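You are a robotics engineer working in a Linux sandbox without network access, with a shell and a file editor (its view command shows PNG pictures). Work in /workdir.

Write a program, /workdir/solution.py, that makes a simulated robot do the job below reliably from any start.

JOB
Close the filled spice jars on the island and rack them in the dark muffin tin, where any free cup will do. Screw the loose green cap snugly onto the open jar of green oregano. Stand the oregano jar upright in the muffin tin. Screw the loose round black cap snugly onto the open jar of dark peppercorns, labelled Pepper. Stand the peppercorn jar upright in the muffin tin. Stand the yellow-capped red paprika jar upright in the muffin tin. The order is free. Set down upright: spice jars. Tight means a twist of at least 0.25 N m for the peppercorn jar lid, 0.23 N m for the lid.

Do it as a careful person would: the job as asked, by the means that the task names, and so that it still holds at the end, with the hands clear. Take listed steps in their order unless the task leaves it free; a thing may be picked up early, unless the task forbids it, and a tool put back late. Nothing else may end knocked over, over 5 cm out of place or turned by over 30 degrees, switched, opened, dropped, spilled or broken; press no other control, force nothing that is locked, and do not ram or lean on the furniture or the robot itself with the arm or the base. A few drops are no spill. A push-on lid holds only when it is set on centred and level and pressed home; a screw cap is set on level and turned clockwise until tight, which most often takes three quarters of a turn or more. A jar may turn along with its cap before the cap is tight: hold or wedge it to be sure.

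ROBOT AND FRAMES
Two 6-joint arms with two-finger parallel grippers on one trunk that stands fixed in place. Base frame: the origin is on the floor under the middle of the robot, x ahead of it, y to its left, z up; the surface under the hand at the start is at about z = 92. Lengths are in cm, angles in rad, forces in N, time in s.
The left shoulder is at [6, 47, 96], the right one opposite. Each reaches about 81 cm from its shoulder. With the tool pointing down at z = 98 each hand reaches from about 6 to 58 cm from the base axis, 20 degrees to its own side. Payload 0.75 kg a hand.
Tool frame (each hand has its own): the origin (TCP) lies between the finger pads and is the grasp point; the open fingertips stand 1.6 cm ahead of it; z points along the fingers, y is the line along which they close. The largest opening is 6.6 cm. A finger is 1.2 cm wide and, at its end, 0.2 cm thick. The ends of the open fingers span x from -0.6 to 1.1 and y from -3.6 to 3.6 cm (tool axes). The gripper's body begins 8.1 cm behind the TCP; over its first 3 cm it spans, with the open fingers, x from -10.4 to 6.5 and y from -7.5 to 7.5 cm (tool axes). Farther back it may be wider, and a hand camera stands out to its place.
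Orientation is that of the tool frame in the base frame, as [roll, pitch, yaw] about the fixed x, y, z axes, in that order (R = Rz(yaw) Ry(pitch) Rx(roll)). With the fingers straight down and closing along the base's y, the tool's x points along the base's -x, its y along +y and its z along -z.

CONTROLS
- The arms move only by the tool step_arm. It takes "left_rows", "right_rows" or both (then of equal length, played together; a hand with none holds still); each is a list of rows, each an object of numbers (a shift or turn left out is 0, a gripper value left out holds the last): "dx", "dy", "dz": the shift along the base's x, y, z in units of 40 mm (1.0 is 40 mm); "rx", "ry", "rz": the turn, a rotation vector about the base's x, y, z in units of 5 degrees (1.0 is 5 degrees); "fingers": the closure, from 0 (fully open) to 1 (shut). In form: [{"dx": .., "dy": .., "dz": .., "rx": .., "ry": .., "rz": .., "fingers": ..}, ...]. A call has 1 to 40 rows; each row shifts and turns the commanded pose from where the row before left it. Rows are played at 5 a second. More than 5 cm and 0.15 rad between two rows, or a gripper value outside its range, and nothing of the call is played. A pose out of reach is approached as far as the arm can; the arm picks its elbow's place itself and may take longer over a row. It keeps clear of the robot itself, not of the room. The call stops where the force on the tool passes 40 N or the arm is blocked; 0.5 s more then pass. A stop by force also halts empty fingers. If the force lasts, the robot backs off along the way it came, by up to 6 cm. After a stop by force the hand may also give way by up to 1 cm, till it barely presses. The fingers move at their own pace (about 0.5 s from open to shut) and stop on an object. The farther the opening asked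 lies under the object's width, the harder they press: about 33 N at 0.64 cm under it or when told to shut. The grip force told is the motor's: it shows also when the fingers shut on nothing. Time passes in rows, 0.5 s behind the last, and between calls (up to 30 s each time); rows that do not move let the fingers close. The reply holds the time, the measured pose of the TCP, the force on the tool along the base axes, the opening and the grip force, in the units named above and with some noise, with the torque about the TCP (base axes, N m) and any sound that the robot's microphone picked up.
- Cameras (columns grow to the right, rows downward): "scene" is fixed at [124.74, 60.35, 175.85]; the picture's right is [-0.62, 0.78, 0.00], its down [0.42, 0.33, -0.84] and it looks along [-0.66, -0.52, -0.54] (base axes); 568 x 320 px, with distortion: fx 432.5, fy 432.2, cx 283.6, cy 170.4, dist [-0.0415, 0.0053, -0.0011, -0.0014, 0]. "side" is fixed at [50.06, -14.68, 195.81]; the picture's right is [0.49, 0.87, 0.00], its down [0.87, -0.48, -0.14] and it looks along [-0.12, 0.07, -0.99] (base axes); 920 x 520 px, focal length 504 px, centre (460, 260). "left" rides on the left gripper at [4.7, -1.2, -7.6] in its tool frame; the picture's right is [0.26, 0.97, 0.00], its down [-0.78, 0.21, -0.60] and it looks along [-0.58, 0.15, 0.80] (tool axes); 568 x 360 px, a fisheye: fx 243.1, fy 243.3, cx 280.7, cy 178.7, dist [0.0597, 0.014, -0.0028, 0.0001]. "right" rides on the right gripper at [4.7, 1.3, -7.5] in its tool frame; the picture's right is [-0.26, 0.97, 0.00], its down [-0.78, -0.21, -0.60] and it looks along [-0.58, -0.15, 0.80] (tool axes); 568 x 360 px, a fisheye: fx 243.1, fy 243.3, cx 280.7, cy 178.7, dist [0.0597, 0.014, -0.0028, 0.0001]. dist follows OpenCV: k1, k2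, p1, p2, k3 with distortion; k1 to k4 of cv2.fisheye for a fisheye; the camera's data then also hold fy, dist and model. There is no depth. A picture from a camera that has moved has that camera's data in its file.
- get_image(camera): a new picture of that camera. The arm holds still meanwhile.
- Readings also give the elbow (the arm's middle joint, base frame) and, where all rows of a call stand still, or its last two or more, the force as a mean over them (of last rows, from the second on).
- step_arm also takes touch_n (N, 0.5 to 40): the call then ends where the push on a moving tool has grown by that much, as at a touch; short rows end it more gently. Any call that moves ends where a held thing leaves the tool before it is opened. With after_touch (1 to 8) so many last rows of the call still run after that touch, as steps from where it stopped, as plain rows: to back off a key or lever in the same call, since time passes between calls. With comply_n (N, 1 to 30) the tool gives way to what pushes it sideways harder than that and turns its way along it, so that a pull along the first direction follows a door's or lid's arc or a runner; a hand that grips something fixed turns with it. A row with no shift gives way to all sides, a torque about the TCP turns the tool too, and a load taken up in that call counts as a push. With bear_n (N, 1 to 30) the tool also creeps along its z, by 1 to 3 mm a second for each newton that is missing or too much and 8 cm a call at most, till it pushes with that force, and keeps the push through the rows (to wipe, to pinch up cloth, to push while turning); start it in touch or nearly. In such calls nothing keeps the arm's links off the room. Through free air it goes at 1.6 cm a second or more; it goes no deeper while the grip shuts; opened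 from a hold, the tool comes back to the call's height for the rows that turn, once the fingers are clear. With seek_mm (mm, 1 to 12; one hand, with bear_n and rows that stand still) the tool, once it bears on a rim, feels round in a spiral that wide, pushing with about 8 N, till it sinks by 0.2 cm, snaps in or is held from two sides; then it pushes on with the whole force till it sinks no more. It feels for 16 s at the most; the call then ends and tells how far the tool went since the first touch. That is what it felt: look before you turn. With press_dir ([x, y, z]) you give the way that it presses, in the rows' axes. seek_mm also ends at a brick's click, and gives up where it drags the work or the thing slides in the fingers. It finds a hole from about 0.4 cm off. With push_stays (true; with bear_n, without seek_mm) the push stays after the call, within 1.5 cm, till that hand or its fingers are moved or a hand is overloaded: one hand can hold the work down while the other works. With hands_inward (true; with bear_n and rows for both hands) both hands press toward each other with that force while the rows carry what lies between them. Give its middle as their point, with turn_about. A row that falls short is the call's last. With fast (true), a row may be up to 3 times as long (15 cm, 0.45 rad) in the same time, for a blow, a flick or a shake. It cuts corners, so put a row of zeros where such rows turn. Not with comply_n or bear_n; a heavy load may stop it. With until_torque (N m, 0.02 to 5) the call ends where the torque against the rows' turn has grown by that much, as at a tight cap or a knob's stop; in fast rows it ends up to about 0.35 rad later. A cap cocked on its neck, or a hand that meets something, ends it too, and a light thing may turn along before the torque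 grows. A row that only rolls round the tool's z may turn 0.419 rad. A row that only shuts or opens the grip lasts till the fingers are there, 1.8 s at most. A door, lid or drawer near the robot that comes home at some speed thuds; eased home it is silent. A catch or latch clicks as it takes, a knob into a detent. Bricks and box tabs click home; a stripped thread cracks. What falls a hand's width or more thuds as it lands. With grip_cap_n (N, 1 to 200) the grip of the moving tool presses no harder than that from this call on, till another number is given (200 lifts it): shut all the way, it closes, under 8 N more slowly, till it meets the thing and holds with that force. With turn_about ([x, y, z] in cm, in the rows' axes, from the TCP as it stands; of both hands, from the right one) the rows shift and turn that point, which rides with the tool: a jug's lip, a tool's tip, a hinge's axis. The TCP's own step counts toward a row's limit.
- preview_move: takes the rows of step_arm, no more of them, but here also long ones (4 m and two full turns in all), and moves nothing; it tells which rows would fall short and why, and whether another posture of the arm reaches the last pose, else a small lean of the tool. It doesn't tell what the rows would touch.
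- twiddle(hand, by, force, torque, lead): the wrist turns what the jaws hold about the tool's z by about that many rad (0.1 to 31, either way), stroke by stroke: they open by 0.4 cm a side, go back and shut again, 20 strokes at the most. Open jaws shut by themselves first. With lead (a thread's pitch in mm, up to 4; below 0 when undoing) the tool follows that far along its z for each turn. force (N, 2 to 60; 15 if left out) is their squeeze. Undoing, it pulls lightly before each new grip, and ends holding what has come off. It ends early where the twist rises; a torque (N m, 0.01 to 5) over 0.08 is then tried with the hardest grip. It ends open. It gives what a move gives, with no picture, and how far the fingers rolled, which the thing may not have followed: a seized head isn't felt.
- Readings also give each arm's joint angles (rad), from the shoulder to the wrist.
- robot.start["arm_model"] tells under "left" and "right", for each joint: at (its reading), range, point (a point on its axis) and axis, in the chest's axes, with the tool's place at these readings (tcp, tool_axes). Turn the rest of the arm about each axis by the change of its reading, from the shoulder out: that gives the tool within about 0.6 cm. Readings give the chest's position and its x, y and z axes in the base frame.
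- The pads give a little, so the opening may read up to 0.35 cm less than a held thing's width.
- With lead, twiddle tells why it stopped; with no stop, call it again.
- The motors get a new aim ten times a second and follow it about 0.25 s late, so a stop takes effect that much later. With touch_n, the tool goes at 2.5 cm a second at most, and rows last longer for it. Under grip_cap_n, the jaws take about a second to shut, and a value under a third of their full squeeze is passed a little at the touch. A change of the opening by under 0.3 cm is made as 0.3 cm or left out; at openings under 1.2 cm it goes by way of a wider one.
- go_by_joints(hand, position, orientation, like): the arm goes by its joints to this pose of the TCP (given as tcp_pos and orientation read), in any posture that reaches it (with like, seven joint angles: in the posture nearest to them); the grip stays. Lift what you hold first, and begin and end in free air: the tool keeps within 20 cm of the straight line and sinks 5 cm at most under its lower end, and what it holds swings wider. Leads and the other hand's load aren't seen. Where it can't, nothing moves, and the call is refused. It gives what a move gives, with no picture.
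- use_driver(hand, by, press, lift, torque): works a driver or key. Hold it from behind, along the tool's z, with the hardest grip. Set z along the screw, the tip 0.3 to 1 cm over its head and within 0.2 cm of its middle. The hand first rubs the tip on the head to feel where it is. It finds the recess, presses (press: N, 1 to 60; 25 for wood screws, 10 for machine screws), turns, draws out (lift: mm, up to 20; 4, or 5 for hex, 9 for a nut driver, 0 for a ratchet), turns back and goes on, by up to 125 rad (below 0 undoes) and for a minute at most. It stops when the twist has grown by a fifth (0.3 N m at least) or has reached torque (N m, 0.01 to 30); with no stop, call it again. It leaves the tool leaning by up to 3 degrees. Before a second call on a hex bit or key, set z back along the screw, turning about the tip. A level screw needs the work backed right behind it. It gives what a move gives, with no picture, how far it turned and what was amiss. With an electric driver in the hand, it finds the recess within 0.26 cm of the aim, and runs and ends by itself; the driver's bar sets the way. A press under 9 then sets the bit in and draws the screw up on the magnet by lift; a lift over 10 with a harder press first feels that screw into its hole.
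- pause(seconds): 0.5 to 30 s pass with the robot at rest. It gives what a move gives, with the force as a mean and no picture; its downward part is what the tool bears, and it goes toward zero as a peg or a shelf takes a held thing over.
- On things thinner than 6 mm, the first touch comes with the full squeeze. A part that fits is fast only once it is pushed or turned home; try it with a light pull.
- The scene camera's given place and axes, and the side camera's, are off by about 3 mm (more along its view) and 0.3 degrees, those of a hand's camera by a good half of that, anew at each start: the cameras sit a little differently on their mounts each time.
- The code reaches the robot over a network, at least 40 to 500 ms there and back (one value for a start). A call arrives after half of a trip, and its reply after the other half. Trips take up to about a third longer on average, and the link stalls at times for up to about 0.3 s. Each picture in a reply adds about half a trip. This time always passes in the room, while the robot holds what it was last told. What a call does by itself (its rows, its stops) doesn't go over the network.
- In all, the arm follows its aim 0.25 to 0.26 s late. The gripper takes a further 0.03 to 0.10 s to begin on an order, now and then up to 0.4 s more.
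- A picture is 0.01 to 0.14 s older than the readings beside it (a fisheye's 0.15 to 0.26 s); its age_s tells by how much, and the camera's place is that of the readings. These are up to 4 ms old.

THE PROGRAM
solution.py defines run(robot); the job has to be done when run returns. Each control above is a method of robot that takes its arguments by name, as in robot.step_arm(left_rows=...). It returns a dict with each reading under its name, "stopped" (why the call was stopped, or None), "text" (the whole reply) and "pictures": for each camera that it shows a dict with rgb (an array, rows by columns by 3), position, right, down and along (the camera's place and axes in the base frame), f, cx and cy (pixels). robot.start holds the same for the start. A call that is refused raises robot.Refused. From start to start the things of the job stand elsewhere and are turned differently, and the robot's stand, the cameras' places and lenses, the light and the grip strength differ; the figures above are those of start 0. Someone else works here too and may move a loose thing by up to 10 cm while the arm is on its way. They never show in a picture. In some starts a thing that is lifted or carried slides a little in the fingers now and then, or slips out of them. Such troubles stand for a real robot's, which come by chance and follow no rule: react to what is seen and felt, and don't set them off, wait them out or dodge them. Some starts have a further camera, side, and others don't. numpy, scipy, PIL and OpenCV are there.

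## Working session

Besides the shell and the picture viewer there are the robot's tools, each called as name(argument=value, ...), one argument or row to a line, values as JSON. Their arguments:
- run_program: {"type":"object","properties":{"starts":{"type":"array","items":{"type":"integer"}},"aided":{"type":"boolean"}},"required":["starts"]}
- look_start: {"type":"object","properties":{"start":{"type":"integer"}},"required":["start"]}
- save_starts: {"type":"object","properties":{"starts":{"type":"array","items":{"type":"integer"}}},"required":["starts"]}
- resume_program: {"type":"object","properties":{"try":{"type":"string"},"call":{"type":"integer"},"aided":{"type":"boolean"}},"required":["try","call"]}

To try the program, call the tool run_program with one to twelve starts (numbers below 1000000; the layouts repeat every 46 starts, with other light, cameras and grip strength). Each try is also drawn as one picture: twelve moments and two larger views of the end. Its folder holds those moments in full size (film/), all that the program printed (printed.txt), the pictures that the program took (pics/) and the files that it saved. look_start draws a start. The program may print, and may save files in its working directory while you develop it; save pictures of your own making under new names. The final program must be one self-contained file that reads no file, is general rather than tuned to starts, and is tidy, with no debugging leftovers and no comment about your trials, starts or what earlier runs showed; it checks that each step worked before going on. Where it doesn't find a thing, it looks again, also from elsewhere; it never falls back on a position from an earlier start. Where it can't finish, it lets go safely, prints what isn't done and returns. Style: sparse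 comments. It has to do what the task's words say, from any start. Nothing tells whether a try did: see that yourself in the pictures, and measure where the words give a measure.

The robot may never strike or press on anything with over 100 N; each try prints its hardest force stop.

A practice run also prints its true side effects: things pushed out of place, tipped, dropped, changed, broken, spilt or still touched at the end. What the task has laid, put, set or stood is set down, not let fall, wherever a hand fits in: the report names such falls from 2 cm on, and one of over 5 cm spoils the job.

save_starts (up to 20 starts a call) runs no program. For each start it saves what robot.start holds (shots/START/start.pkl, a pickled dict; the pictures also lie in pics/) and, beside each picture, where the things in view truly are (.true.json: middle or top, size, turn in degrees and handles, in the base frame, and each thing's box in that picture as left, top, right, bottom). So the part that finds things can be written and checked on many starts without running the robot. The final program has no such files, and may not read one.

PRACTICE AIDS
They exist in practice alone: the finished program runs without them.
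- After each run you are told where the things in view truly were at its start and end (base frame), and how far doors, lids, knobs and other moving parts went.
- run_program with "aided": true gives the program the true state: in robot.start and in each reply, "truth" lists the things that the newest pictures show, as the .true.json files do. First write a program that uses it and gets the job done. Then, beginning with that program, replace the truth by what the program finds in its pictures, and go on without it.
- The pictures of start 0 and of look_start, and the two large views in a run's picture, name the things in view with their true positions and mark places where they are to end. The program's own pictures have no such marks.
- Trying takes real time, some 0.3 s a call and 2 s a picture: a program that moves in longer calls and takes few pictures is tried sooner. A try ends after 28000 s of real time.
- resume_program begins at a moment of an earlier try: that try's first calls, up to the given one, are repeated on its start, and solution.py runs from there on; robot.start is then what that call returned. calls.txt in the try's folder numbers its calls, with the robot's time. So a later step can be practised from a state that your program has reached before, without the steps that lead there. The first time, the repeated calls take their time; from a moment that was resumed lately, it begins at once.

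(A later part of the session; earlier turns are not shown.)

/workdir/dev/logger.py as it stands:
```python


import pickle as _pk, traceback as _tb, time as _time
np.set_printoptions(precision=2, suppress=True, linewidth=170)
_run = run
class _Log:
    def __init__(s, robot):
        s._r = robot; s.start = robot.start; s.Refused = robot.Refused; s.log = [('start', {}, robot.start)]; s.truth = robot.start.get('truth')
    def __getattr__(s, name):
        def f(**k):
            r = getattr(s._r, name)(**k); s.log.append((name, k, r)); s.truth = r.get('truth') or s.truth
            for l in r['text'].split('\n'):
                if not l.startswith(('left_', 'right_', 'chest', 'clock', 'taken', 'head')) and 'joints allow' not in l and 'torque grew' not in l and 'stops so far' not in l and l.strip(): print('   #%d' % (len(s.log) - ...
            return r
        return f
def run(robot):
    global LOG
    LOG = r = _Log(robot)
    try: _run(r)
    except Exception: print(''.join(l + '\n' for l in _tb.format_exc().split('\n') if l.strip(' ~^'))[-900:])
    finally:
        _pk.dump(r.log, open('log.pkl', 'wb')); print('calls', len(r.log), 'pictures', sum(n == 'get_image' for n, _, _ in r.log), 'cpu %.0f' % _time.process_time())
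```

```bash
cd /workdir/dev/src; cat 7_plan* 8_eyes*
```

```text
# ---------------------------------------------------------------- planning

PAD = np.array([.25, 0, 0])  # where a held thing's axis crosses the pads, in the tool frame
HOLDER_PITCH = 10 * DEG  # of the hand that steadies a jar
STROKE = 90 * DEG
SEAT_TURN, FIRST_TURN = 145 * DEG, 190 * DEG  # how the hand is turned as it sets a cap on, and how far it then turns it
HOVER = 2.0  # of a carried thing over what is under it


@dataclass(frozen=True)
class Grip:
    arm: Arm
    pitch: float
    turn: float  # of the fingers' heading, from the arm's own

    def pose(self, point, back=0.0):
        """The tool's pose with its pads on the point, or that far back from it."""
        R = aim(self.arm.heading(point) + self.turn, self.pitch)
        p = point - R @ (PAD + back * UP)
        return self.arm.drawn_in(p, R) if back else (p, R)


@dataclass(frozen=True)
class Transfer:
    thing: Thing
    take: Grip
    give: Grip
    xy: np.ndarray
    cup: int
    cost: float


def near_look(thing):
    return 8.5 if isinstance(thing, Jar) else 5.5


class Planner:
    """Chooses hands, grips and places. A cost of infinity means that it cannot be done."""

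    def __init__(self, world):
        self.world = world

    def pose_cost(self, arm, poses, skip, spare):
        cost, posts = 0, self.world.posts(skip)
        for pose in poses:
            q = arm.solve(*pose)
            if not arm.allows(q, -.08 * spare) or abs(q[3]) > min(1.05, 2 * abs(q[4]) + .05):
                return np.inf
            gap = self.world.clearance(arm_points(arm, q), posts)
            if gap < .8 + .4 * spare:
                return np.inf
            stretch = 8 * max(0, .9 - q[2]) + 20 * max(0, .72 - q[2]) + 3 * max(0, q[2] - 2.5)
            cost = max(cost, 2 * max(0, 2.4 - gap) + stretch + .7 * abs(q[3]))
        return cost

    def grip_cost(self, grip, thing, foot, spare=1, skip=()):
        """Cost of holding the thing at that place, of coming and going, and of lifting it from there."""
        point, near = foot + thing.grip_height * UP, near_look(thing)
        lift = 0 if thing in self.world.caps else HOVER + (TIN_TOP - CUP_FLOOR) * (foot[2] > TABLE)
        poses = [grip.pose(point), grip.pose(point + lift * UP), grip.pose(point, near / 2), grip.pose(point, near)]
        if norm(poses[2][0] - poses[0][0] + near / 2 * poses[0][1][:, 2]) * abs(np.sin(grip.turn)) > .7:
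            return np.inf
        return self.pose_cost(grip.arm, poses, [thing, *skip], spare) + .4 * abs(grip.turn)

    def best_grip(self, arm, pitch, thing, foot, spare=1, skip=()):
        best = np.inf, None
        widest = 140 if pitch > 70 * DEG else 40
        for turn in sorted(np.arange(-widest, widest + 1, 20) * DEG, key=abs):
            if best[0] > .4 * abs(turn):
                grip = Grip(arm, pitch, turn)
                best = min(best, (self.grip_cost(grip, thing, foot, spare, skip), grip), key=lambda pair: pair[0])
        return best

    def ways_to_take(self, thing):
        pitches = (90, 75, 60, 48, 36, 26) if isinstance(thing, Jar) else (90, 78, 66, 54)
        for arm, pitch in itertools.product(self.world.arms, pitches):
            if arm.reach(thing.xy) < 80:
                cost, grip = self.best_grip(arm, pitch * DEG, thing, thing.foot(), 0)
                if grip:
                    yield cost + abs(pitch - (60 if isinstance(thing, Jar) else 90)) / 40, grip

    def way_cost(self, thing, take, give, xy, cup):
        """Cost of having to lift a jar over other things on its way."""
        arm, (p, R) = take.arm, take.pose(thing.grip_point())
        hover = at(xy, thing.grip_height + (TABLE if cup is None else TIN_TOP) + HOVER)
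        start, goal = arm.solve(p + HOVER * UP, R), arm.solve(*give.pose(hover))
        least, load = 14, Load(thing, (thing.foot() - p) @ R, UP @ R, arm, take.pitch)
        for _, rise, _ in self.world.ways(arm, start, goal, self.world.posts([thing]), load, BULGES[:9]):
            least = min(least, rise)
            if least < 1:
                return 0
        return .6 * least

    def transfer(self, thing, places, takes=None, routed=True):
        """The cheapest carry to one of the places, each given as (cost, xy, cup)."""
        takes, best, routes = list(self.ways_to_take(thing)) if takes is None else takes, None, 0
        options = sorted(((a + b + (norm(xy - thing.xy) / 10 if cup is None else 0), take, xy, cup)
                          for (a, take), (b, xy, cup) in itertools.product(takes, places)), key=lambda option: option[0])
        for cost, take, xy, cup in options:
            if best and best.cost <= cost or routes > 16:
                break
            if take.arm.reach(xy) < 60 + 20 * np.cos(take.pitch):
                more, give = self.best_grip(take.arm, take.pitch, thing, at(xy, TABLE if cup is None else CUP_FLOOR))
                if give and (not best or cost + more < best.cost) and routed and isinstance(thing, Jar):
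                    more, routes = more + self.way_cost(thing, take, give, xy, cup), routes + 1
                if give and (not best or cost + more < best.cost):
                    best = Transfer(thing, take, give, xy, cup, cost + more)
        return best

    def spots(self, thing, cell=3):
        """Bare places on the counter for this thing."""
        world = self.world
        xy = world.counter.grid.xy[::cell, ::cell].reshape(-1, 2)
        good = (world.counter.grid.lookup(world.counter.room, xy) >= 5.5) & (world.tin.distance(xy) > 5)
        good &= xy[:, 0] < world.tin.x
        for other in world.standing():
            if other is not thing:
                good &= norm(xy - other.xy) > 7.5
        return xy[good]

    def free_cups(self):
        """The empty cups as places; those that would block others from the arms cost more."""
        cups = self.world.tin.place(CUPS)[:, :2]
        taken = [jar.cup for jar in self.world.jars if jar.racked]
        free = [k for k in range(len(cups)) if k not in taken]
        reach = np.min([arm.reach(cups) for arm in self.world.arms], 0)
        return [((len(taken) < 2) * max(0, 72 - reach[k]) / 8, cups[k], k) for k in free if reach[k] < 79]

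    def to_tin(self, jar):
        """The next carry that brings the jar into the tin, or to where the other hand can do so."""
        cups = self.free_cups()
        best = self.transfer(jar, cups)
        if best and best.cost < 6:
            return best
        home, takes, relays = jar.xy, list(self.ways_to_take(jar)), []
        spots = self.spots(jar, 4)
        for arm in self.world.arms:
            ease = abs(arm.reach(spots) - 55) / 10 + norm(spots - home) / 12
            for xy in spots[np.argsort(ease)[:6]]:
                jar.xy = xy
                onward = self.transfer(jar, cups, [way for way in self.ways_to_take(jar) if way[1].arm is arm], False)
                jar.xy = home
                if onward:
                    relays.append((onward.cost + 3, xy, None))
        relay = self.transfer(jar, relays, takes)
        return min(filter(None, (best, relay)), key=lambda plan: plan.cost, default=None)

    def twist_grip(self, arm, xy):
        """The screwing hand at mid-stroke, with its narrow side to the steadying hand."""
        return Grip(arm, DOWN, wrap(self.world.other(arm).heading(xy) - arm.heading(xy)))

    def station_cost(self, arm, jar, xy, spare):
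        """Cost of closing the jar at xy with this arm from above and the other one from the side."""
        holder, middle = self.world.other(arm), self.twist_grip(arm, xy)
        if not (26 < arm.reach(xy) < 49.2 - spare and 40 < holder.reach(xy) < 78 - spare):
            return np.inf
        hold, top = at(xy, TABLE + jar.grip_height), at(xy, TABLE + jar.closed_height + .3)
        side = [Grip(holder, HOLDER_PITCH, 0).pose(hold, back) for back in (0, 4, 8)]
        above = [replace(middle, turn=middle.turn + k * STROKE / 2).pose(top) for k in (-1, 0, 1)]
        cost = self.pose_cost(holder, side, [jar, jar.cap], spare)
        return cost + self.pose_cost(arm, above, [jar], spare) if cost < np.inf else cost

    def seat_cost(self, arm, jar, xy, spare):
        """Cost of capping the jar at xy with this arm, and of tightening it there or elsewhere."""
        if not 26 < arm.reach(xy) < 50.5 - spare:
            return np.inf
        top = at(xy, TABLE + jar.closed_height + .6)
        poses = [Grip(arm, DOWN, SEAT_TURN - turn).pose(top) for turn in np.linspace(0, FIRST_TURN, 5)]
        cost = self.pose_cost(arm, poses, [jar, jar.cap], spare)
        return cost + min(7, *(self.station_cost(either, jar, xy, spare) for either in self.world.arms))

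    def to_close(self, jar):
        """For the next step in closing the jar: its cost, the screwing arm, and the carry that comes first, if any."""
        best, takes = (np.inf, None, None), list(self.ways_to_take(jar))
        cost_at, toll = (self.station_cost, 4) if jar.capped else (self.seat_cost, 8)
        for arm in self.world.arms:
            fetch = 0 if jar.capped or self.cap_grip(arm, jar.cap) else 3 + max(0, arm.reach(jar.cap.xy) - 55) / 5
            best = min(best, (cost_at(arm, jar, jar.xy, 0) + fetch, arm, None), key=lambda option: option[0])
            if best[0] > toll + fetch:
                spots = sorted(self.spots(jar, 2), key=lambda xy: norm(xy - jar.xy))
                places = ((cost_at(arm, jar, xy, 1.5), xy, None) for xy in spots)
                plan = self.transfer(jar, list(itertools.islice((p for p in places if p[0] < np.inf), 40)), takes)
                if plan:
                    best = min(best, (plan.cost + toll + fetch, arm, plan), key=lambda option: option[0])
        return best

    def cap_grip(self, arm, cap):
        return self.best_grip(arm, DOWN, cap, cap.foot(), 0)[1]

    def within_reach(self, arm, cap):
        """A carry that brings the cap to where this arm can take it from above, or else nearer to there."""
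        spots = sorted(self.spots(cap, 2), key=lambda xy: norm(xy - cap.xy))
        near = (xy for xy in spots if arm.reach(xy) < 54 and self.best_grip(arm, DOWN, cap, at(xy, TABLE))[1])
        places = [(abs(arm.reach(xy) - 48) / 6, xy, None) for xy in itertools.islice(near, 15)]
        nearer = [(arm.reach(xy) / 3, xy, None) for xy in spots if arm.reach(xy) < arm.reach(cap.xy) - 4]
        return self.transfer(cap, places) or self.transfer(cap, nearer)

    def make_room(self, jar):
        """A carry that takes the nearest other thing away from a jar for which there is no plan."""
        others = [t for t in self.world.standing() if t is not jar and t.base == TABLE]
        for other in sorted(others, key=lambda thing: norm(thing.xy - jar.xy)):
            places = [(max(0, 25 - norm(xy - jar.xy)) / 2, xy, None) for xy in self.spots(other) if norm(xy - other.xy) > 6]
            plan = self.transfer(other, places)
            if plan:
                return plan
        return None

    def next_step(self):
        """What to do now: ("carry", transfer), ("cap", arm, jar) or ("tighten", arm, jar)."""
        todo = [jar for jar in self.world.jars if not jar.racked and jar.xy is not None]
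        for jar in todo:
            plan = jar.tight and self.to_tin(jar)
            if plan:
                return "carry", plan
        options = [(*self.to_close(jar), jar) for jar in todo if not jar.tight and (jar.capped or jar.cap.xy is not None)]
        for cost, arm, plan, jar in sorted(options, key=lambda option: option[0] - 4 * option[3].capped):
            if arm is None:
                continue
            if plan:
                return "carry", plan
            if jar.capped:
                return "tighten", arm, jar
            if self.cap_grip(arm, jar.cap):
                return "cap", arm, jar
            plan = self.within_reach(arm, jar.cap)
            if plan:
                return "carry", plan
        for jar in todo:
            plan = self.make_room(jar)
            if plan:
                return "carry", plan
        raise Trouble("no way was found to go on")


# ---------------------------------------------------------------- looking

SURVEY = ((60, 0), (35, 0), (65, 80), (90, 0), (65, -80))  # pitches and rolls of the hand, in degrees


class Moved(Trouble):
    """Something is no longer where the plan had it."""


class Eyes:
    def __init__(self, link, world):
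        self.link, self.world = link, world
        arms, pictures = {arm.name: arm for arm in world.arms}, link.last["pictures"]
        self.cameras = {name: Camera(name, arms.get(name)) for name in pictures}
        self.lens = {arm: View(pictures[arm.name], self.cameras[arm.name]) for arm in world.arms}

    def picture(self, name):
        view = View(self.link.call("get_image", camera=name)["pictures"][name], self.cameras[name])
        for arm in self.world.arms:
            if arm is not view.camera.arm:
                view.hide_arm(arm)
        if self.world.counter:
            classify(view, self.world.counter.points, self.world.standing() + self.world.loads())
        return view

    def look(self, arm):
        self.link.call("pause", seconds=.5)
        return self.picture(arm.name)

    def overview(self):
        return [self.picture(name) for name, camera in self.cameras.items() if not camera.arm]

    def look_from_above(self, arm, points, pitch, roll=0):
        """A picture from well above the counter, from where the hand's camera sees these points best."""
        lens, best = self.lens[arm], (-1, None)
        room = cv2.distanceTransform(1 - lens.hidden, cv2.DIST_L2, 3)
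        for turn, radius, z in itertools.product(np.arange(-30, 31, 10) * DEG, range(26, 64, 6), (113, 117, 122, 128)):
            heading = arm.heading(points.mean(0)) + turn
            q = arm.solve(arm.polar(heading, radius, z), aim(heading, pitch * DEG, roll * DEG))
            if arm.allows(q) and q[2] > .8 and arm_points(arm, q)[:, 2].min() > TABLE + 18:
                pos, R = lens.placed(lens.camera.errors, q)
                size = np.sqrt(pos[2] - points[:, 2]) / norm(points - pos) ** 1.5
                score = np.minimum(sample(room, lens.project(points, pos, R)), 25) @ size
                best = max(best, (score, q), key=lambda pair: pair[0])
        arm.swing_to(best[1])
        return self.look(arm)

    def first_tin(self, fixed):
        tin, score = search_tin(fixed)
        for arm in self.world.arms:
            if score < .55:
                view = self.look_from_above(arm, Tin(62, 0, 90 * DEG).edges()[0], 50)
                tin, score = max((tin, score), search_tin([view], blur=1.6), key=lambda pair: pair[1])
                arm.park()
        return tin

    def survey(self):
        """Finds the tin, calibrates all cameras and both arms on it, and maps the counter."""
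        world, matches = self.world, []
        for arm in world.arms:
            arm.park()
        views = self.overview()
        tin = self.first_tin(views)
        for arm in world.arms:
            own = []
            for pitch, roll in SURVEY:
                views.append(self.look_from_above(arm, tin.edges()[0], pitch, roll))
                match = match_tin(views[-1], tin, turn_to_tin(views[-1], tin))
                if match:
                    own.append((views[-1], match))
                    calibrate(own, tin)
            arm.park()
            if len(own) < 3:
                raise Trouble("the muffin tin was not found")
            matches += own
        for _ in range(2):
            tin = calibrate(matches, tin)[0]
            for view in views:
                view.recalibrate()
            matches = [(view, match) for view in views if (match := match_tin(view, tin, view.R))]
        world.tin = tin
        points = Grid(tin.xy - 30, tin.xy + 30, 1).plane(TABLE).reshape(-1, 3)
        for view in views:
            classify(view, points[abs(tin.distance(points) - 6) < 4], [tin])
        world.counter = Counter(views, tin)
        views += self.scan()
        self.find(views)
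        world.counter = Counter(views, tin, world.standing())

    def scan(self, places=((20, 80), (-5, 65))):
        """Pictures of the strip of counter between the robot and the tin."""
        views, tin = [], self.world.tin
        for arm in self.world.arms:
            for middle, pitch in places:
                points = Grid((tin.x - 33, -16), (tin.x - 14, 17), 3).plane(TABLE + 3).reshape(-1, 3)
                views.append(self.look_from_above(arm, points + [0, arm.side * middle, 0], pitch))
            arm.park()
        return views

    def search(self, attempt):
        """Finds the tin and all loose things anew, from other places at each attempt."""
        world = self.world
        views = self.overview() + self.scan((((25, 75), (0, 70)), ((35, 60), (12, 90), (-15, 55)))[attempt % 2])
        bare = [view.without([jar for jar in world.jars if jar.racked]) for view in views]
        if not any(refit_tin(view, world.tin) for view in bare):
            tin = search_tin(bare, world.tin.xy - 36, world.tin.xy + 36)[0]
            tin.yaw += np.pi * round((world.tin.yaw - tin.yaw) / np.pi)
            world.move_tin(next(filter(None, (refit_tin(view, tin) for view in bare[::-1])), world.tin))
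        self.find(views)

    def spot(self, views, thing):
        """The place where the views show the thing's colours and edges best: how well, and where."""
        world, grid = self.world, Grid((20, -80), (85, 80), .6)
        votes, best = vote(views, thing, grid, world.tin, world.standing())[0], (.05, None)
        votes *= (world.counter.grid.lookup(world.counter.inside, grid.xy) > 1.5) & (world.tin.distance(grid.xy) > 1.5)
        for other in world.standing():
            votes[norm(grid.xy - other.xy) < 3.5] = 0
        for _ in range(3):
            xy, score = grid.best(votes)
            votes[norm(grid.xy - xy) < 4] = 0
            if score > .25:
                near = sorted(views, key=lambda view: norm(view.pos - at(xy, TABLE)))
                fits = sorted(itertools.islice(filter(None, (self.examine(view, thing, xy) for view in near)), 5),
                              key=lambda pair: -pair[0])
                if fits:
                    best = max(best, (score * np.mean([fit for fit, _ in fits[:3]]), fits[0][1]), key=lambda pair: pair[0])
        return best

    def find(self, views):
        """Places all loose things, and tells whether a cap that was brought to its jar sits on it."""
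        jars = [jar for jar in self.world.jars if not jar.racked]
        for thing in jars + self.world.caps:
            thing.xy = None
        for jar in jars:
            if jar.offered and not jar.tight:
                jar.wear_cap(jar.closed_height + .15)
                on_jar, jar.xy = self.spot(views, jar)
                if on_jar < max(.15, self.spot(views, jar.cap)[0]):
                    jar.lose_cap()
                    jar.xy = None
            if jar.xy is None:
                jar.xy = self.spot(views, jar)[1]
            if not jar.capped:
                jar.cap.xy = self.spot(views, jar.cap)[1]

    def clear_view(self, view, thing, xy):
        """The view without whatever stands before the thing."""
        nearer = [t for t in self.world.standing() if t is not thing and norm(t.xy - view.pos[:2]) < norm(xy - view.pos[:2])]
        return view.without(nearer + self.world.loads())

    def examine(self, view, thing, xy):
        """How well the thing fits near xy and where exactly, or None if the view cannot tell."""
        view = self.clear_view(view, thing, xy)
        if shows(view, thing, at(xy, thing.base)) is None:
            return None
        foot, fit = fit_shape(view, thing.shape, at(xy, thing.base))
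        return fit * (shows(view, thing, foot) or 0), foot[:2]

    def check_others(self, view, target):
        for thing in self.world.loose():
            if thing is not target and thing.xy is not None and norm(thing.xy - view.pos[:2]) < 30:
                clear = self.clear_view(view, thing, thing.xy)
                shades = [shows(clear, thing, thing.foot() + shift) for shift in circle(5)]
                if None not in shades and max(shades) < .15:
                    raise Moved(f"the {thing.name} is not where it was")

    def check_tin(self, view):
        """Corrects the tin's place from a hand's view, or at least makes sure that it is still there."""
        world = self.world
        covering = world.standing() + world.loads()
        tin = refit_tin(view.without(covering), world.tin)
        if tin:
            return world.move_tin(tin)
        for view in self.overview():
            tin = refit_tin(view.without(covering), world.tin)
            if tin and norm(tin.xy - world.tin.xy) < 1.2:
                return
        raise Moved("the muffin tin is not where it was")

    def locate(self, view, thing):
        """Corrects the thing's place from a close view. Returns by how much."""
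        others = [t for t in self.world.standing() if t is not thing]
        grid = Grid(thing.xy - 12, thing.xy + 12, .4)
        votes = vote([view], thing, grid, self.world.tin, others + self.world.loads())[0]
        best = .13, None
        for trust, xy in ((1.25, thing.xy), (1, grid.best(votes)[0])):
            fit, xy = self.examine(view, thing, xy) or (0, xy)
            if all(norm(xy - other.xy) > 2.5 for other in others):
                best = max(best, (trust * fit, xy), key=lambda pair: pair[0])
        if best[1] is None:
            raise Moved(f"the {thing.name} is not where it was")
        shift, ray = best[1] - thing.xy, thing.grip_point() - view.pos
        depth = shift @ unit(ray[:2])
        if -unit(ray)[2] < .35 and abs(depth) < 2.5:  # a level view says little about distance
            shift -= depth * unit(ray[:2])
        thing.xy = thing.xy + shift
        return norm(shift)

    def stands(self, view, jar):
        """Whether the racked jar's cap is seen right above its cup."""
        cup = at(self.world.tin.place(CUPS[jar.cup]), jar.base)
        foot, fit = fit_shape(self.clear_view(view, jar, jar.xy), jar.top, cup)
        return fit > .25 and norm(foot - cup) < 1.3

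    def measure_load(self, view, load):
        """Corrects where the held thing sits between the fingers. Returns how far it has slid down."""
        foot, axes = load.placed()
        p, R = load.arm.pose()
        axis, ahead, shape = axes[:, 2], np.cross(R[:, 1], axes[:, 2]), load.thing.shape
        if isinstance(load.thing, Jar):
            found, fit = fit_shape(view, shape, foot - 1.3 * axis, axes, np.array([axis, .25 * ahead]), 2.4)
            found = foot + axis * ((found - foot) @ axis)
        else:
            level = np.array([ahead, R[:, 1]])
            fits = [fit_shape(view, shape, foot - slide * axis, axes, level, .6) for slide in (0, .45, .9)]
            found, fit = max(fits, key=lambda pair: pair[1] - .08 * (foot - pair[0]) @ axis)
        if fit < .25:
            return 0
        load.foot = (found - p) @ R
        return (foot - found) @ axis

    def cap_in_place(self, view, load):
        """Whether the held cap's near edge, which is seen against the counter, is still where it was."""
        foot, axes = load.placed()
        return norm(fit_shape(view, load.thing.shape[1:2], foot, axes, axes.T[:2], .6)[0] - foot) < .3
```

```bash
cd /workdir/dev/src; cat 9_job*; cat ../trace.py; cat ../build.sh
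```

```text
# ---------------------------------------------------------------- the job

SNUG = .52  # N m as the wrist reads it, with about 0.1 of its own friction
SETBACKS = 12
BORE = 1.8  # inner radius of a cap


class Job:
    def __init__(self, robot):
        self.link = Link(robot)
        self.arms = [Arm(self.link, name) for name in ("left", "right")]
        self.world = World(self.arms)
        self.eyes = Eyes(self.link, self.world)
        self.planner = Planner(self.world)

    def check(self, arm, stopped=None):
        if arm.load and arm.opening() < 2 * arm.load.thing.radius - 1.2:
            thing, arm.load = arm.load.thing, None
            raise Moved(f"the {thing.name} slipped out of the {arm.name} hand")
        if stopped and arm.joints()[2] > .95:  # a stretched arm reads its own friction as a large force
            raise Trouble(f"the {arm.name} arm was stopped: {stopped}")

    def travel(self, arm, pose, target=None):
        for _ in range(3):
            stopped = arm.follow(self.world.route(arm, arm.solve(*pose), target))
            self.check(arm, stopped)
            if not stopped or norm(arm.pose()[0] - pose[0]) < 1.5:
                return
        raise Trouble(f"the {arm.name} arm does not get through")

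    def rest(self, arm):
        if norm(arm.pose()[0] - arm.rest()[0]) > 4:
            self.travel(arm, arm.rest())

    def approach(self, grip, thing):
        """Comes up to the thing, looking again at each stage, and ends with the open pads around it."""
        arm, near = grip.arm, near_look(thing)
        afar = replace(grip, pitch=max(grip.pitch, 55 * DEG))
        self.travel(arm, afar.pose(thing.grip_point(), 15), thing)
        view = self.eyes.look(arm)
        self.eyes.locate(view, thing)
        self.eyes.check_others(view, thing)
        for _ in range(3):
            self.travel(arm, grip.pose(thing.grip_point(), near), thing)
            if self.eyes.locate(self.eyes.look(arm), thing) < 1:
                break
        else:
            raise Moved(f"the {thing.name} cannot be made out")
        arm.settle(*grip.pose(thing.grip_point(), .55 * near), within=.3)
        if self.eyes.locate(self.eyes.look(arm), thing) > 1:
            raise Moved(f"the {thing.name} is not where it was")
        self.check(arm, arm.move(*grip.pose(thing.grip_point()), step=1))
        arm.settle(*grip.pose(thing.grip_point()))

    def grasp(self, arm, thing):
        if abs(arm.fingers(1) - (2 * thing.radius - .15)) > .6:
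            raise Moved(f"the {arm.name} hand missed the {thing.name}")

    def lift(self, arm):
        """Lifts the held thing off the counter. Returns how far it slid in the fingers."""
        slide = 0
        for _ in range(3):
            p, R = arm.pose()
            self.check(arm, arm.move(*arm.drawn_in(p + (TABLE + HOVER + .3 - arm.load.placed()[0][2]) * UP, R), step=.8))
            slide += self.eyes.measure_load(self.look_past_load(arm), arm.load)
            if arm.load.placed()[0][2] > TABLE + 1:
                break
        return slide

    def pick(self, grip, thing):
        arm = grip.arm
        for last in (False, False, False, True):
            self.approach(grip, thing)
            self.grasp(arm, thing)
            p, R = arm.pose()
            foot = thing.foot() - R[:, 1] * ((thing.grip_point() - p) @ R[:, 1])
            arm.load = Load(thing, (foot - p) @ R, UP @ R, arm, grip.pitch)
            if self.lift(arm) < thing.height / 6 or last:
                return
            self.set_down(grip, thing.xy, None)

    def look_past_load(self, arm):
        view = self.eyes.look(arm)
        self.check(arm)
        return view

    def upright(self, grip, foot):
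        """The pose that stands the held thing on that point."""
        load, R = grip.arm.load, grip.pose(foot)[1]
        R = rot(np.cross(R @ load.axis, UP)) @ R
        return foot - R @ load.foot, R

    def lower(self, arm, p, R):
        """Lowers the tool to p, and a little farther, till its load bears on something."""
        if arm.pose()[0][2] > p[2] + 1.2:
            self.check(arm, arm.move(p + .7 * UP, R, step=.6))
        for _ in range(7):
            z = arm.pose()[0][2]
            arm.move(at(p, z - .7), R, step=.35)
            self.check(arm)
            if z - arm.pose()[0][2] < .2 or arm.force()[2] > 22 or arm.pose()[0][2] < p[2] - 1:
                return

    def withdraw(self, arm, back):
        """Lets go and draws the hand back along its fingers."""
        arm.relax()
        if arm.opening() > 1.5:
            arm.fingers(0)
        arm.load = None
        p, R = arm.pose()
        arm.move(*arm.drawn_in(p - back * R[:, 2] + .5 * UP, R), step=1.2)
        if arm.opening() < OPEN - .3:
            arm.fingers(0)

    def set_down(self, grip, xy, cup):
        arm, thing, floor = grip.arm, grip.arm.load.thing, TABLE if cup is None else CUP_FLOOR
        self.lower(arm, *self.upright(grip, at(xy, floor)))
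        foot = arm.load.placed()[0]
        if foot[2] > floor + 2.2 and isinstance(thing, Jar):
            raise Trouble(f"the {thing.name} does not go down")
        thing.xy, thing.base = foot[:2], floor
        if cup is not None:
            thing.cup = cup
        self.withdraw(arm, near_look(thing))

    def place(self, grip, xy, cup):
        arm, hover = grip.arm, HOVER + (TABLE if cup is None else TIN_TOP)
        self.travel(arm, self.upright(grip, at(xy, hover)))
        view = self.look_past_load(arm)
        self.eyes.measure_load(view, arm.load)
        if cup is not None:
            self.eyes.check_tin(view)
            xy = self.world.tin.place(CUPS[cup])[:2]
        arm.settle(*self.upright(grip, at(xy, min(hover, arm.load.placed()[0][2] + .5))), within=.2, tries=4)
        self.set_down(grip, xy, cup)

    def carry(self, plan):
        jar = plan.thing
        self.pick(plan.take, jar)
        self.place(plan.give, plan.xy, plan.cup)
        if plan.cup is not None and not self.eyes.stands(self.eyes.look(plan.give.arm), jar):
            print(f"The {jar.name} cannot be made out in its cup.")

    def find_mouth(self, grip, jar):
        """Looks into the jar from straight above, past the held cap."""
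        arm = grip.arm
        for _ in range(3):
            R = grip.pose(jar.foot())[1]
            self.travel(arm, arm.drawn_in(jar.foot() + (jar.height + 6.5) * UP - R @ [3, -1.2 * arm.side, 0], R))
            view = self.look_past_load(arm)
            if not self.eyes.cap_in_place(view, arm.load):
                raise Trouble(f"the {jar.cap.name} has shifted in the fingers")
            foot, fit = fit_shape(view.without([arm.load]), jar.mouth, jar.foot())
            shift = norm(foot[:2] - jar.xy)
            if fit < .25:
                shift = self.eyes.locate(view, jar) + 1
            else:
                jar.xy = foot[:2]
            if self.planner.seat_cost(arm, jar, jar.xy, -1) == np.inf:
                break
            if shift < 1:
                return
        raise Moved(f"the {jar.name} is not where it was")

    def seat(self, grip, jar, aside):
        """Hooks the tilted cap over the near side of the neck and levels it. Tells whether it sank in."""
        arm, out = grip.arm, at(unit(jar.xy - grip.arm.shoulder[:2]), 0)
        mouth = jar.foot() + jar.height * UP + aside * np.cross(UP, out)
        depth = jar.height + jar.cap.height - jar.closed_height - .3

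        def pose(across, height, tilt):
            turn = rot(np.cross(out, UP) * tilt * DEG)
            R, low_edge = turn @ self.upright(grip, mouth)[1], mouth + (across - BORE) * out + height * UP
            return low_edge + BORE * turn @ out - R @ arm.load.foot, R

        arm.move(*pose(-2.2, 1.9, 22))
        arm.move(*pose(-1.4, 1.1, 22), step=.3)
        arm.move(*pose(-.75, .45, 22), step=.3)
        jar.offered = True
        arm.follow(arm.through([arm.pose(), pose(.35, -.62, 22), pose(.3, -.65, 12), pose(.2, -.8, 0)], .2))
        self.lower(arm, *pose(0, -depth, 0))
        seated = arm.load.placed()[0][2] < mouth[2] - depth + .5
        arm.relax()
        if not seated:
            self.check(arm, arm.move(*pose(0, 2, 0), step=.7))
        return seated

    def cap(self, arm, jar):
        """Sets the loose cap on the jar's neck and gives it a first half turn."""
        grip = Grip(arm, DOWN, SEAT_TURN)
        self.pick(self.planner.cap_grip(arm, jar.cap), jar.cap)
        for aside in (0, 0, .2, -.2, 0):
            self.find_mouth(grip, jar)
            if self.seat(grip, jar, aside):
                break
        else:
            raise Trouble(f"the {jar.cap.name} does not go onto the {jar.name}")
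        arm.roll(FIRST_TURN, 7.5 * DEG, bear_n=3, until_torque=.2)
        jar.xy = arm.load.placed()[0][:2]
        jar.wear_cap(jar.closed_height + .15)
        self.withdraw(arm, 6)

    def tighten(self, arm, jar):
        holder = self.world.other(arm)
        self.approach(Grip(holder, HOLDER_PITCH, 0), jar)
        self.grasp(holder, jar)
        holder.relax()
        self.twist(arm, jar)
        self.withdraw(arm, 7)
        self.rest(arm)
        self.withdraw(holder, 8)

    def twist(self, arm, jar):
        """Turns the cap clockwise, stroke by stroke, till the wrist feels it snug."""
        holder, grip = self.world.other(arm), self.planner.twist_grip(arm, jar.xy)
        self.travel(arm, grip.pose(jar.foot() + jar.height * UP, 6), jar)
        foot, fit = fit_shape(self.eyes.look(arm), jar.top, jar.foot(), reach=1.2)
        if fit < .25:
            raise Moved(f"the {jar.cap.name} is not on the {jar.name}")
        offset = foot[:2] - holder.pose()[0][:2]
        R = replace(grip, turn=grip.turn + STROKE / 2).pose(foot)[1]
        arm.settle(foot + (jar.height + 2.5) * UP, R, within=.25, tries=3)
        for stroke in range(10):
            top = max(jar.closed_height, jar.height - .1 * stroke)
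            arm.settle(at(holder.pose()[0][:2] + offset, jar.base + top + .2) - .1 * R[:, 0], R)
            self.grasp(arm, jar.cap)
            if arm.roll(STROKE, 5 * DEG, bear_n=3, until_torque=.3) and self.snug(arm):
                jar.tight, jar.xy = True, holder.pose()[0][:2] + offset
                return jar.wear_cap(jar.closed_height)
            arm.relax()
            arm.fingers(.1)
        raise Trouble(f"the {jar.cap.name} does not come tight")

    def snug(self, arm):
        twists = []
        for _ in range(12):
            arm.roll(2 * DEG, DEG)
            twists.append(arm.read("moment")[2])
            if len(twists) > 1 and min(twists[-2:]) > SNUG - .06 and np.mean(twists[-2:]) > SNUG:
                return True
        return False

    def put_down(self, arm):
        """Sets what the hand holds on the nearest bare place, or failing that where it is."""
        load, (p, R) = arm.load, arm.pose()
        foot = load.placed()[0]
        load.thing.xy = foot[:2]
        places = [(0, xy, None) for xy in self.planner.spots(load.thing, 2)]
        plan = self.planner.transfer(load.thing, places, [(0, Grip(arm, load.pitch, 0))], False)
        if plan:
            return self.place(plan.give, plan.xy, None)
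        self.lower(arm, p + (TABLE - foot[2]) * UP, R)
        self.withdraw(arm, near_look(load.thing))

    def clear_hands(self):
        for arm in sorted(self.arms, key=lambda arm: -arm.pose()[0][2]):
            if arm.load:
                arm.relax()
                self.put_down(arm)
            elif arm.pose()[0][2] < TABLE + 17 or arm.opening() < OPEN - .3:
                self.withdraw(arm, 7)
            self.rest(arm)

    def step(self):
        action, *args = self.planner.next_step()
        getattr(self, action)(*args)
        for arm in self.arms:
            self.rest(arm)

    def undone(self):
        left = [f"the {jar.cap.name} is not tight on the {jar.name}" for jar in self.world.jars if not jar.tight]
        return left + [f"the {jar.name} is not in the muffin tin" for jar in self.world.jars if not jar.racked]

    def work(self):
        setbacks, unsure = 0, False
        while setbacks < SETBACKS and self.undone():
            try:
                if self.world.counter is None:
                    self.eyes.survey()
                elif unsure:
                    self.clear_hands()
                    self.eyes.search(setbacks)
                unsure = False
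                self.step()
            except Trouble as why:
                print(f"Setback: {why}.")
                setbacks, unsure = setbacks + 1, True

    def let_go(self):
        for _ in range(3 if self.world.counter else 0):
            try:
                return self.clear_hands()
            except Trouble as why:
                print(f"While letting go: {why}.")


def run(robot):
    job = Job(robot)
    try:
        job.work()
    finally:
        job.let_go()
        print("Not done: " + "; ".join(job.undone()) + "." if job.undone() else "All three jars are closed and racked.")


def tstr(*keys):
    return ' '.join('%s(%.1f,%.1f,%.1f y%d t%s)' % (t['name'][:3] + t['name'][-3:], *t['centre'], t['yaw'], t.get('tilt')) for t in LOG.truth or [] if any(k in t['name'] for k in keys or ('lid', 'jar')))
def ncall(): return len(LOG.log) - 1 + OFFSET
OFFSET = 0
def _wrap(cls, name, after):
    f = getattr(cls, name)
    def g(self, *a, **k):
        r = f(self, *a, **k); after(self, r, *a, **k); return r
    setattr(cls, name, g)
import sys as _sys, types as _types
_sys.modules['solmod'] = _m = _types.ModuleType('solmod')
for _k, _v in list(globals().items()):
    if isinstance(_v, type) and _v.__module__ == __name__: _v.__module__ = 'solmod'; setattr(_m, _k, _v)
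def save_state(job):
    import pickle
    rb = job.link.robot; job.link.robot = None; pickle.dump(job, open('state%d.pkl' % ncall(), 'wb')); job.link.robot = rb
def load_state(robot, run, n):
    global OFFSET
    import pickle
    job = pickle.load(open('/workdir/runs/%s/state%d.pkl' % (run, n), 'rb')); job.link.robot = robot; OFFSET = n
    jars, caps = make_things()
    for old, new in zip(job.world.jars + job.world.caps, jars + caps):
        state = {k: getattr(old, k) for k in ('xy', 'base', 'capped', 'tight', 'cup', 'cap', 'offered') if hasattr(old, k)}; h = old.height
        old.__dict__ = {**new.__dict__, **state}
    for j in job.world.jars:
        if j.cap and j.capped: j.wear_cap(j.closed_height + .3 * (not j.tight))
    for c in job.eyes.cameras.values(): c.__dict__.setdefault('counter_shade', None)
    return job
def _step(self, r):
    a = r[1]
    print('#%d' % ncall(), '%s%s%d%s' % (a.thing.name[:3], a.take.arm.name[0].upper(), round(a.take.pitch / DEG), '>%d,%d' % tuple(a.xy) if a.cup is None else '=%d' % a.cup) if r[0] == 'carry' else r[0][0].upper() + a.name[0] + r[2].name[:3], end=' ')
_wrap(Planner, 'next_step', _step)
def _surv(self, r):
    import pickle
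    pickle.dump(({n: c.errors for n, c in self.cameras.items()}, (self.world.tin.x, self.world.tin.y, self.world.tin.yaw)), open('cal.pkl', 'wb'))
_wrap(Eyes, 'survey', _surv)
_ostep = Job.step
def _jstep(self): save_state(self); _ostep(self)
Job.step = _jstep

_oinit = Trouble.__init__
def _tinit(self, *a): _oinit(self, *a); print('!#%d' % ncall(), end=' ')
Trouble.__init__ = _tinit

def note(*a):
    with open('details.txt', 'a') as f: print('#%d' % ncall(), *a, file=f)
def tnear(thing, xy=None):
    T = [t for t in LOG.truth or [] if ('lid' in t['name'] if 'cap' in thing.name else t['name'].endswith('jar'))]
    return min(T, key=lambda t: norm(np.array(t['centre'][:2]) - (thing.xy if xy is None else xy)), default=None)
def terr(thing):
    t = tnear(thing); return None if t is None else (thing.xy - t['centre'][:2]).round(2)
_wrap(Eyes, 'locate', lambda s, r, v, t: note('loc', t.name[:3], 'd%.0f' % norm(v.pos - t.grip_point()), 'shift %.2f' % r, 'err', terr(t)))
def _ml(s, r, v, l):
    foot = l.placed()[0]; t = tnear(l.thing, foot[:2]); half = {'pap': 5, 'ore': 5, 'pep': 6.15, 'gre': .9, 'bla': 1.1}[l.thing.name[:3]]
    note('load', l.thing.name[:3], 'slide %.2f' % r, 'foot z %.2f' % foot[2], t and 'true %.2f t%d' % (t['centre'][2] - half, t['tilt']))
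_wrap(Eyes, 'measure_load', _ml)
def _seat(s, r, g, j, aside):
    t, c = tnear(j), tnear(j.cap, j.xy); note('seat', j.name[:3], r, aside, t and (np.subtract(c['centre'], t['centre']).round(1), c['tilt'], t['tilt'])); print('S' if r else 's', end=' ')
_wrap(Job, 'seat', _seat)
def _stands(s, r, v, j):
    cup = at(s.world.tin.place(CUPS[j.cup]), j.base); foot, fit = fit_shape(s.clear_view(v, j, j.xy), j.top, cup); t = tnear(j)
    note('stands', j.name[:3], r, '%.2f' % fit, (foot - cup)[:2], t and (t['centre'], t['tilt']))
_wrap(Eyes, 'stands', _stands)
def _sn(s, r, a):
    L = LOG.log; i = max(k for k in range(len(L)) if 'until_torque' in L[k][1])
    note('snug', r, ['%.0f:%.2f' % (x[2][a.name + '_joint angles'][6] / DEG, x[2][a.name + '_moment'][2]) for x in L[i - 1:]])
_wrap(Job, 'snug', _sn)
_wrap(Eyes, 'spot', lambda s, r, v, t: note('spot', t.name[:3], '%.2f' % r[0], r[1]))
_wrap(Job, 'grasp', lambda s, r, a, t: note('grasp', t.name[:3], a.opening()))
#!/bin/bash
# build.sh [extra files]: dev build (with logger); build.sh final
cd /workdir
if [ "$1" = final ]; then cat dev/src/[1-9]_*.py > solution.py; else cat dev/src/[1-9]_*.py "$@" dev/logger.py > solution.py; fi
cat dev/src/[1-9]_*.py > dev/sol.py
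python -c "import ast;ast.parse(open('solution.py').read())"
```

```bash
cd /workdir/dev; ./build.sh final; cat logger.py replay.py events.py t_fit.py t_show.py; ls ../runs/022_start6 | head -30; cat ../runs/022_start6/printed.txt
```

```text
import pickle as _pk, traceback as _tb, time as _time
np.set_printoptions(precision=2, suppress=True, linewidth=170)
_run = run
class _Log:
    def __init__(s, robot):
        s._r = robot; s.start = robot.start; s.Refused = robot.Refused; s.log = [('start', {}, robot.start)]; s.truth = robot.start.get('truth')
    def __getattr__(s, name):
        def f(**k):
            r = getattr(s._r, name)(**k); s.log.append((name, k, r)); s.truth = r.get('truth') or s.truth
            for l in r['text'].split('\n'):
                if not l.startswith(('left_', 'right_', 'chest', 'clock', 'taken', 'head')) and 'joints allow' not in l and 'torque grew' not in l and 'stops so far' not in l and l.strip(): print('   #%d' % (len(s.log) - 1), name, l[:75])
            return r
        return f
def run(robot):
    global LOG
    LOG = r = _Log(robot)
    try: _run(r)
    except Exception: print(''.join(l + '\n' for l in _tb.format_exc().split('\n') if l.strip(' ~^'))[-900:])
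    finally:
        _pk.dump(r.log, open('log.pkl', 'wb')); print('calls', len(r.log), 'pictures', sum(n == 'get_image' for n, _, _ in r.log), 'cpu %.0f' % _time.process_time())
import sys; sys.path.insert(0,'/workdir/dev')
from sol import *; import pickle, glob, os, time
np.set_printoptions(precision=2,suppress=True,linewidth=170)
def load(run): return pickle.load(open(f'/workdir/runs/{run}/log.pkl','rb'))
def truth_of(tr):
    o={}; jars=sorted([t for t in tr if t['name']=='spice jar'],key=lambda t:t['centre'][1])
    for t in tr:
        n=t['name']
        if n=='muffin tin': o['tin']=t
        elif n=='peppercorn jar': o['pep']=t
        elif n=='peppercorn jar lid': o['bla']=t
        elif n=='lid': o['gre' if t['centre'][2]<96 else 'yel']=t
    if len(jars)==2: o['pap'],o['ore']=jars
    return o
def views_of(L,cal=None,upto=None):
    class R_: start=L[0][2]
    link=Link(R_); arms={n:Arm(link,n) for n in ('left','right')}; out={}
    cams={n:Camera(n,arms.get(n)) for n in L[0][2]['pictures']}
    for n,e in (cal or {}).items():
        cams[n].errors=e
        if n in arms: arms[n].zero=e[:6]
    for i,(n,k,r) in enumerate(L[:upto]):
        if 'left_tcp_pos' in r: link.last=r
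        if i==0: continue
        for c,p in r['pictures'].items():
            v=View(p,cams[c]); v.rgb=p['rgb']; v.name=c; v.state=link.last; v.truth=r.get('truth')
            for a in arms.values():
                if a is not v.camera.arm: v.hide_arm(a)
            out[i]=v
    return arms,cams,out
def calibrated(run,n=12):
    L=load(run); f=f'/workdir/runs/{run}/cal.pkl'
    if not os.path.exists(f):
        arms,cams,V=views_of(L); H=list(V.values())[:n]; tin,_=search_tin([v for v in H if not v.camera.arm])
        M=[(v,match_tin(v,tin,turn_to_tin(v,tin) if v.camera.arm else v.R)) for v in H]; tin,e=calibrate([m for m in M if m[1]],tin)
        [v.recalibrate() for v in H]
        M=[(v,match_tin(v,tin,v.R)) for v in H]; tin,e=calibrate([m for m in M if m[1]],tin); print(run,np.array(e))
        pickle.dump(({n:c.errors for n,c in cams.items()},(tin.x,tin.y,tin.yaw)),open(f,'wb'))
    cal,t=pickle.load(open(f,'rb'))
    return (L,Tin(*t))+views_of(L,cal)
def resumed(run,base,n):
    """log of a resumed run, with the base run's calibration"""
    L=load(base)[:n+1]+load(run)[1:]; cal,t=pickle.load(open(f'/workdir/runs/{base}/cal.pkl','rb'))
    return (L,Tin(*t))+views_of(L,cal)
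# events.py run...: slips and moves from an aided log
import sys, pickle, numpy as np
from scipy.spatial.transform import Rotation
np.set_printoptions(precision=1,suppress=True,linewidth=170)
def tracks(L):
    cur={}; out=[]
    for n,k,r in L:
        T=[t for t in r.get('truth') or [] if t['name'] in('spice jar','lid','peppercorn jar','peppercorn jar lid','muffin tin')]; now={}
        for t in sorted(T,key=lambda t:min([np.linalg.norm(np.subtract(t['centre'],u['centre'])) for u in cur.values() if u['name']==t['name']] or [99])):
            c=[(np.linalg.norm(np.subtract(t['centre'],u['centre'])),key) for key,u in cur.items() if u['name']==t['name'] and key not in now]
            nn=sum(u['name']==t['name'] for u in {**cur,**now}.values())
            if c and (min(c)[0]<9 or nn>=(2 if t['name'] in('lid','spice jar') else 1)): key=min(c)[1]
            else: key=t['name'][:3]+t['name'][-3:]+'%d'%t['centre'][1]
            now[key]=t
        cur.update(now); out.append(now)
    return out
def events(L):
    TR=tracks(L); last={}; rd=L[0][2]
    for i,((n,k,r),now) in enumerate(zip(L,TR)):
        if 'left_tcp_pos' in r: rd=r
        for key,t in now.items():
            c=np.array(t['centre'],float); rel=None
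            for a in('left','right'):
                p=np.array(rd[a+'_tcp_pos']); R=Rotation.from_euler('xyz',rd[a+'_orientation']).as_matrix()
                if rd[a+'_gripper_force']>5 and np.linalg.norm((c-p)[:2])<4.5 and abs(c[2]-p[2])<8: rel=(a,(c-p)@R)
            if key in last and 'left_tcp_pos' in r:
                j,c0,rel0,t0=last[key]
                if rel and rel0 and rel[0]==rel0[0]:
                    if np.linalg.norm(rel[1]-rel0[1])>.45 or abs(t['tilt']-t0['tilt'])>4: print('  #%d SLIDE'%i,key,rel[0],rel0[1],rel[1],'tilt',t0['tilt'],t['tilt'],'z',c[2],'open',rd[rel[0]+'_opening'])
                elif i-j==1 and (np.linalg.norm(c-c0)>.7 or abs(t.get('tilt',0)-t0.get('tilt',0))>6): print('  #%d %s'%(i,'DROP' if rel0 else 'MOVE'),key,c0,c,'tilt',t0.get('tilt'),t.get('tilt'),'L',np.array(rd['left_tcp_pos']),'R',np.array(rd['right_tcp_pos']))
                elif np.linalg.norm(c-c0)>1.5 and not rel0 and not rel: print('  #%d..%d move'%(j,i),key,c0,c)
            if 'left_tcp_pos' in r or key not in last: last[key]=(i,c,rel,t)
if __name__=='__main__':
    for run in sys.argv[1:]:
        print(run); events(pickle.load(open(f'/workdir/runs/{run}/log.pkl','rb')))
from replay import *
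def draw(im,v,shape,foot,axes=np.eye(3),s=1,col=(0,0,255),off=(0,0)):
    for u in (v.project(foot+np.vstack([p.edge((v.pos-foot)@axes)[0] for p in shape])@axes.T)+.5-off)*s-.5: cv2.circle(im,(int(round(u[0]*16)),int(round(u[1]*16))),14,col,-1,cv2.LINE_AA,4)
def crop(v,foot,h,size=300,shapes=()):
    uv=v.project(foot+np.vstack([circle(8)*2.8,circle(8)*2.8+h*UP])); c=(uv.min(0)+uv.max(0))/2; r=int(max(uv.max(0)-uv.min(0))/2+4)
    o=(c-r).astype(int); s=size/(2*r)
    im=cv2.warpAffine(v.rgb[:,:,::-1],np.array([[s,0,(.5-o[0])*s-.5],[0,s,(.5-o[1])*s-.5]]),(size,size),flags=cv2.INTER_CUBIC)
    im=np.clip(im*(200/np.percentile(im,95)),0,255).astype(np.uint8)
    for sh,f,*a in shapes: draw(im,v,sh,f,*a,s=s,off=o)
    return im
def sheet(ims,cols,f='/tmp/m1.png'):
    while len(ims)%cols: ims.append(ims[0]*0)
    cv2.imwrite(f,np.vstack([np.hstack(ims[i:i+cols]) for i in range(0,len(ims),cols)]))
if __name__=='__main__':
  ims=[]
  for run in sys.argv[2:]:
    L,tin,arms,cams,V=calibrated(run); notes=pickle.load(open(f'runs/{run}/notes.pkl','rb')); jars,caps=make_things(); TH={t.name:t for t in jars+caps}; T=truth_of(L[0][2]['truth'])
    for i,name,xy in notes:
        if name[:3] not in sys.argv[1].split(','): continue
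        th=TH[name]; v=V[i]; sh=th.mouth if getattr(th,'mouth',0) and norm(v.pos[:2]-xy)<4 else th.shape; foot,sc=fit_shape(v,sh,at(xy,TABLE)); print(run,i,name,foot[:2]-T[name[:3]]['centre'][:2],'%.2f'%sc)
        ims.append(crop(v,foot,th.height,360,[(sh,foot)]))
  sheet(ims,3 if len(ims)<7 else 4 if len(ims)%4==0 else 3)
# t_show.py run arm from to [names]: readings per call
import sys; sys.path.insert(0,'/workdir/dev')
from events import *
run,a,i0,i1=sys.argv[1],sys.argv[2],int(sys.argv[3]),int(sys.argv[4]); keys=sys.argv[5:]
L=pickle.load(open(f'/workdir/runs/{run}/log.pkl','rb')); TR=tracks(L)
for i in range(i0,min(i1+1,len(L))):
    n,k,r=L[i]
    if 'left_tcp_pos' not in r: print(i,n,k); continue
    rows=k.get(a+'_rows',[])
    print(i,n[:4],len(rows),{x:y for x,y in k.items() if 'rows' not in x} or '','t%.1f'%r['clock'],np.array(r[a+'_tcp_pos']),'F',np.array(r.get(a+'_mean force',r[a+'_ft_force'])).round(0),'o%.2f g%.0f'%(r[a+'_opening'],r[a+'_gripper_force']),*['%s %s t%s'%(key[:6],np.array(t['centre']),t.get('tilt')) for key,t in TR[i].items() if any(key.startswith(x) for x in keys)])
cal.pkl
calls.txt
details.txt
film
film.png
log.pkl
pics
printed.txt
solution.py
state140.pkl
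state166.pkl
state212.pkl
state246.pkl
state278.pkl
state316.pkl
state364.pkl
state396.pkl
state412.pkl
state434.pkl
state450.pkl
state472.pkl
state488.pkl
state50.pkl
state510.pkl
state526.pkl
state548.pkl
state564.pkl
state586.pkl
state93.pkl
#50 papR36=4 !#67 Setback: the paprika jar slipped out of the right hand.
#93 Clore s s S #140 oreL60>34,12 #166 Tlore #212 oreL36=10 #246 pepR60>42,-16 #278 Crpep s S #316 Trpep #364 pepR36=4 The peppercorn jar cannot be made out in its cup.
!#396 Setback: no way was found to go on.
!#412 Setback: no way was found to go on.
!#434 Setback: no way was found to go on.
!#450 Setback: no way was found to go on.
!#472 Setback: no way was found to go on.
!#488 Setback: no way was found to go on.
!#510 Setback: no way was found to go on.
!#526 Setback: no way was found to go on.
!#548 Setback: no way was found to go on.
!#564 Setback: no way was found to go on.
!#586 Setback: no way was found to go on.
Not done: the paprika jar is not in the muffin tin.
calls 587 pictures 141 cpu 43
```

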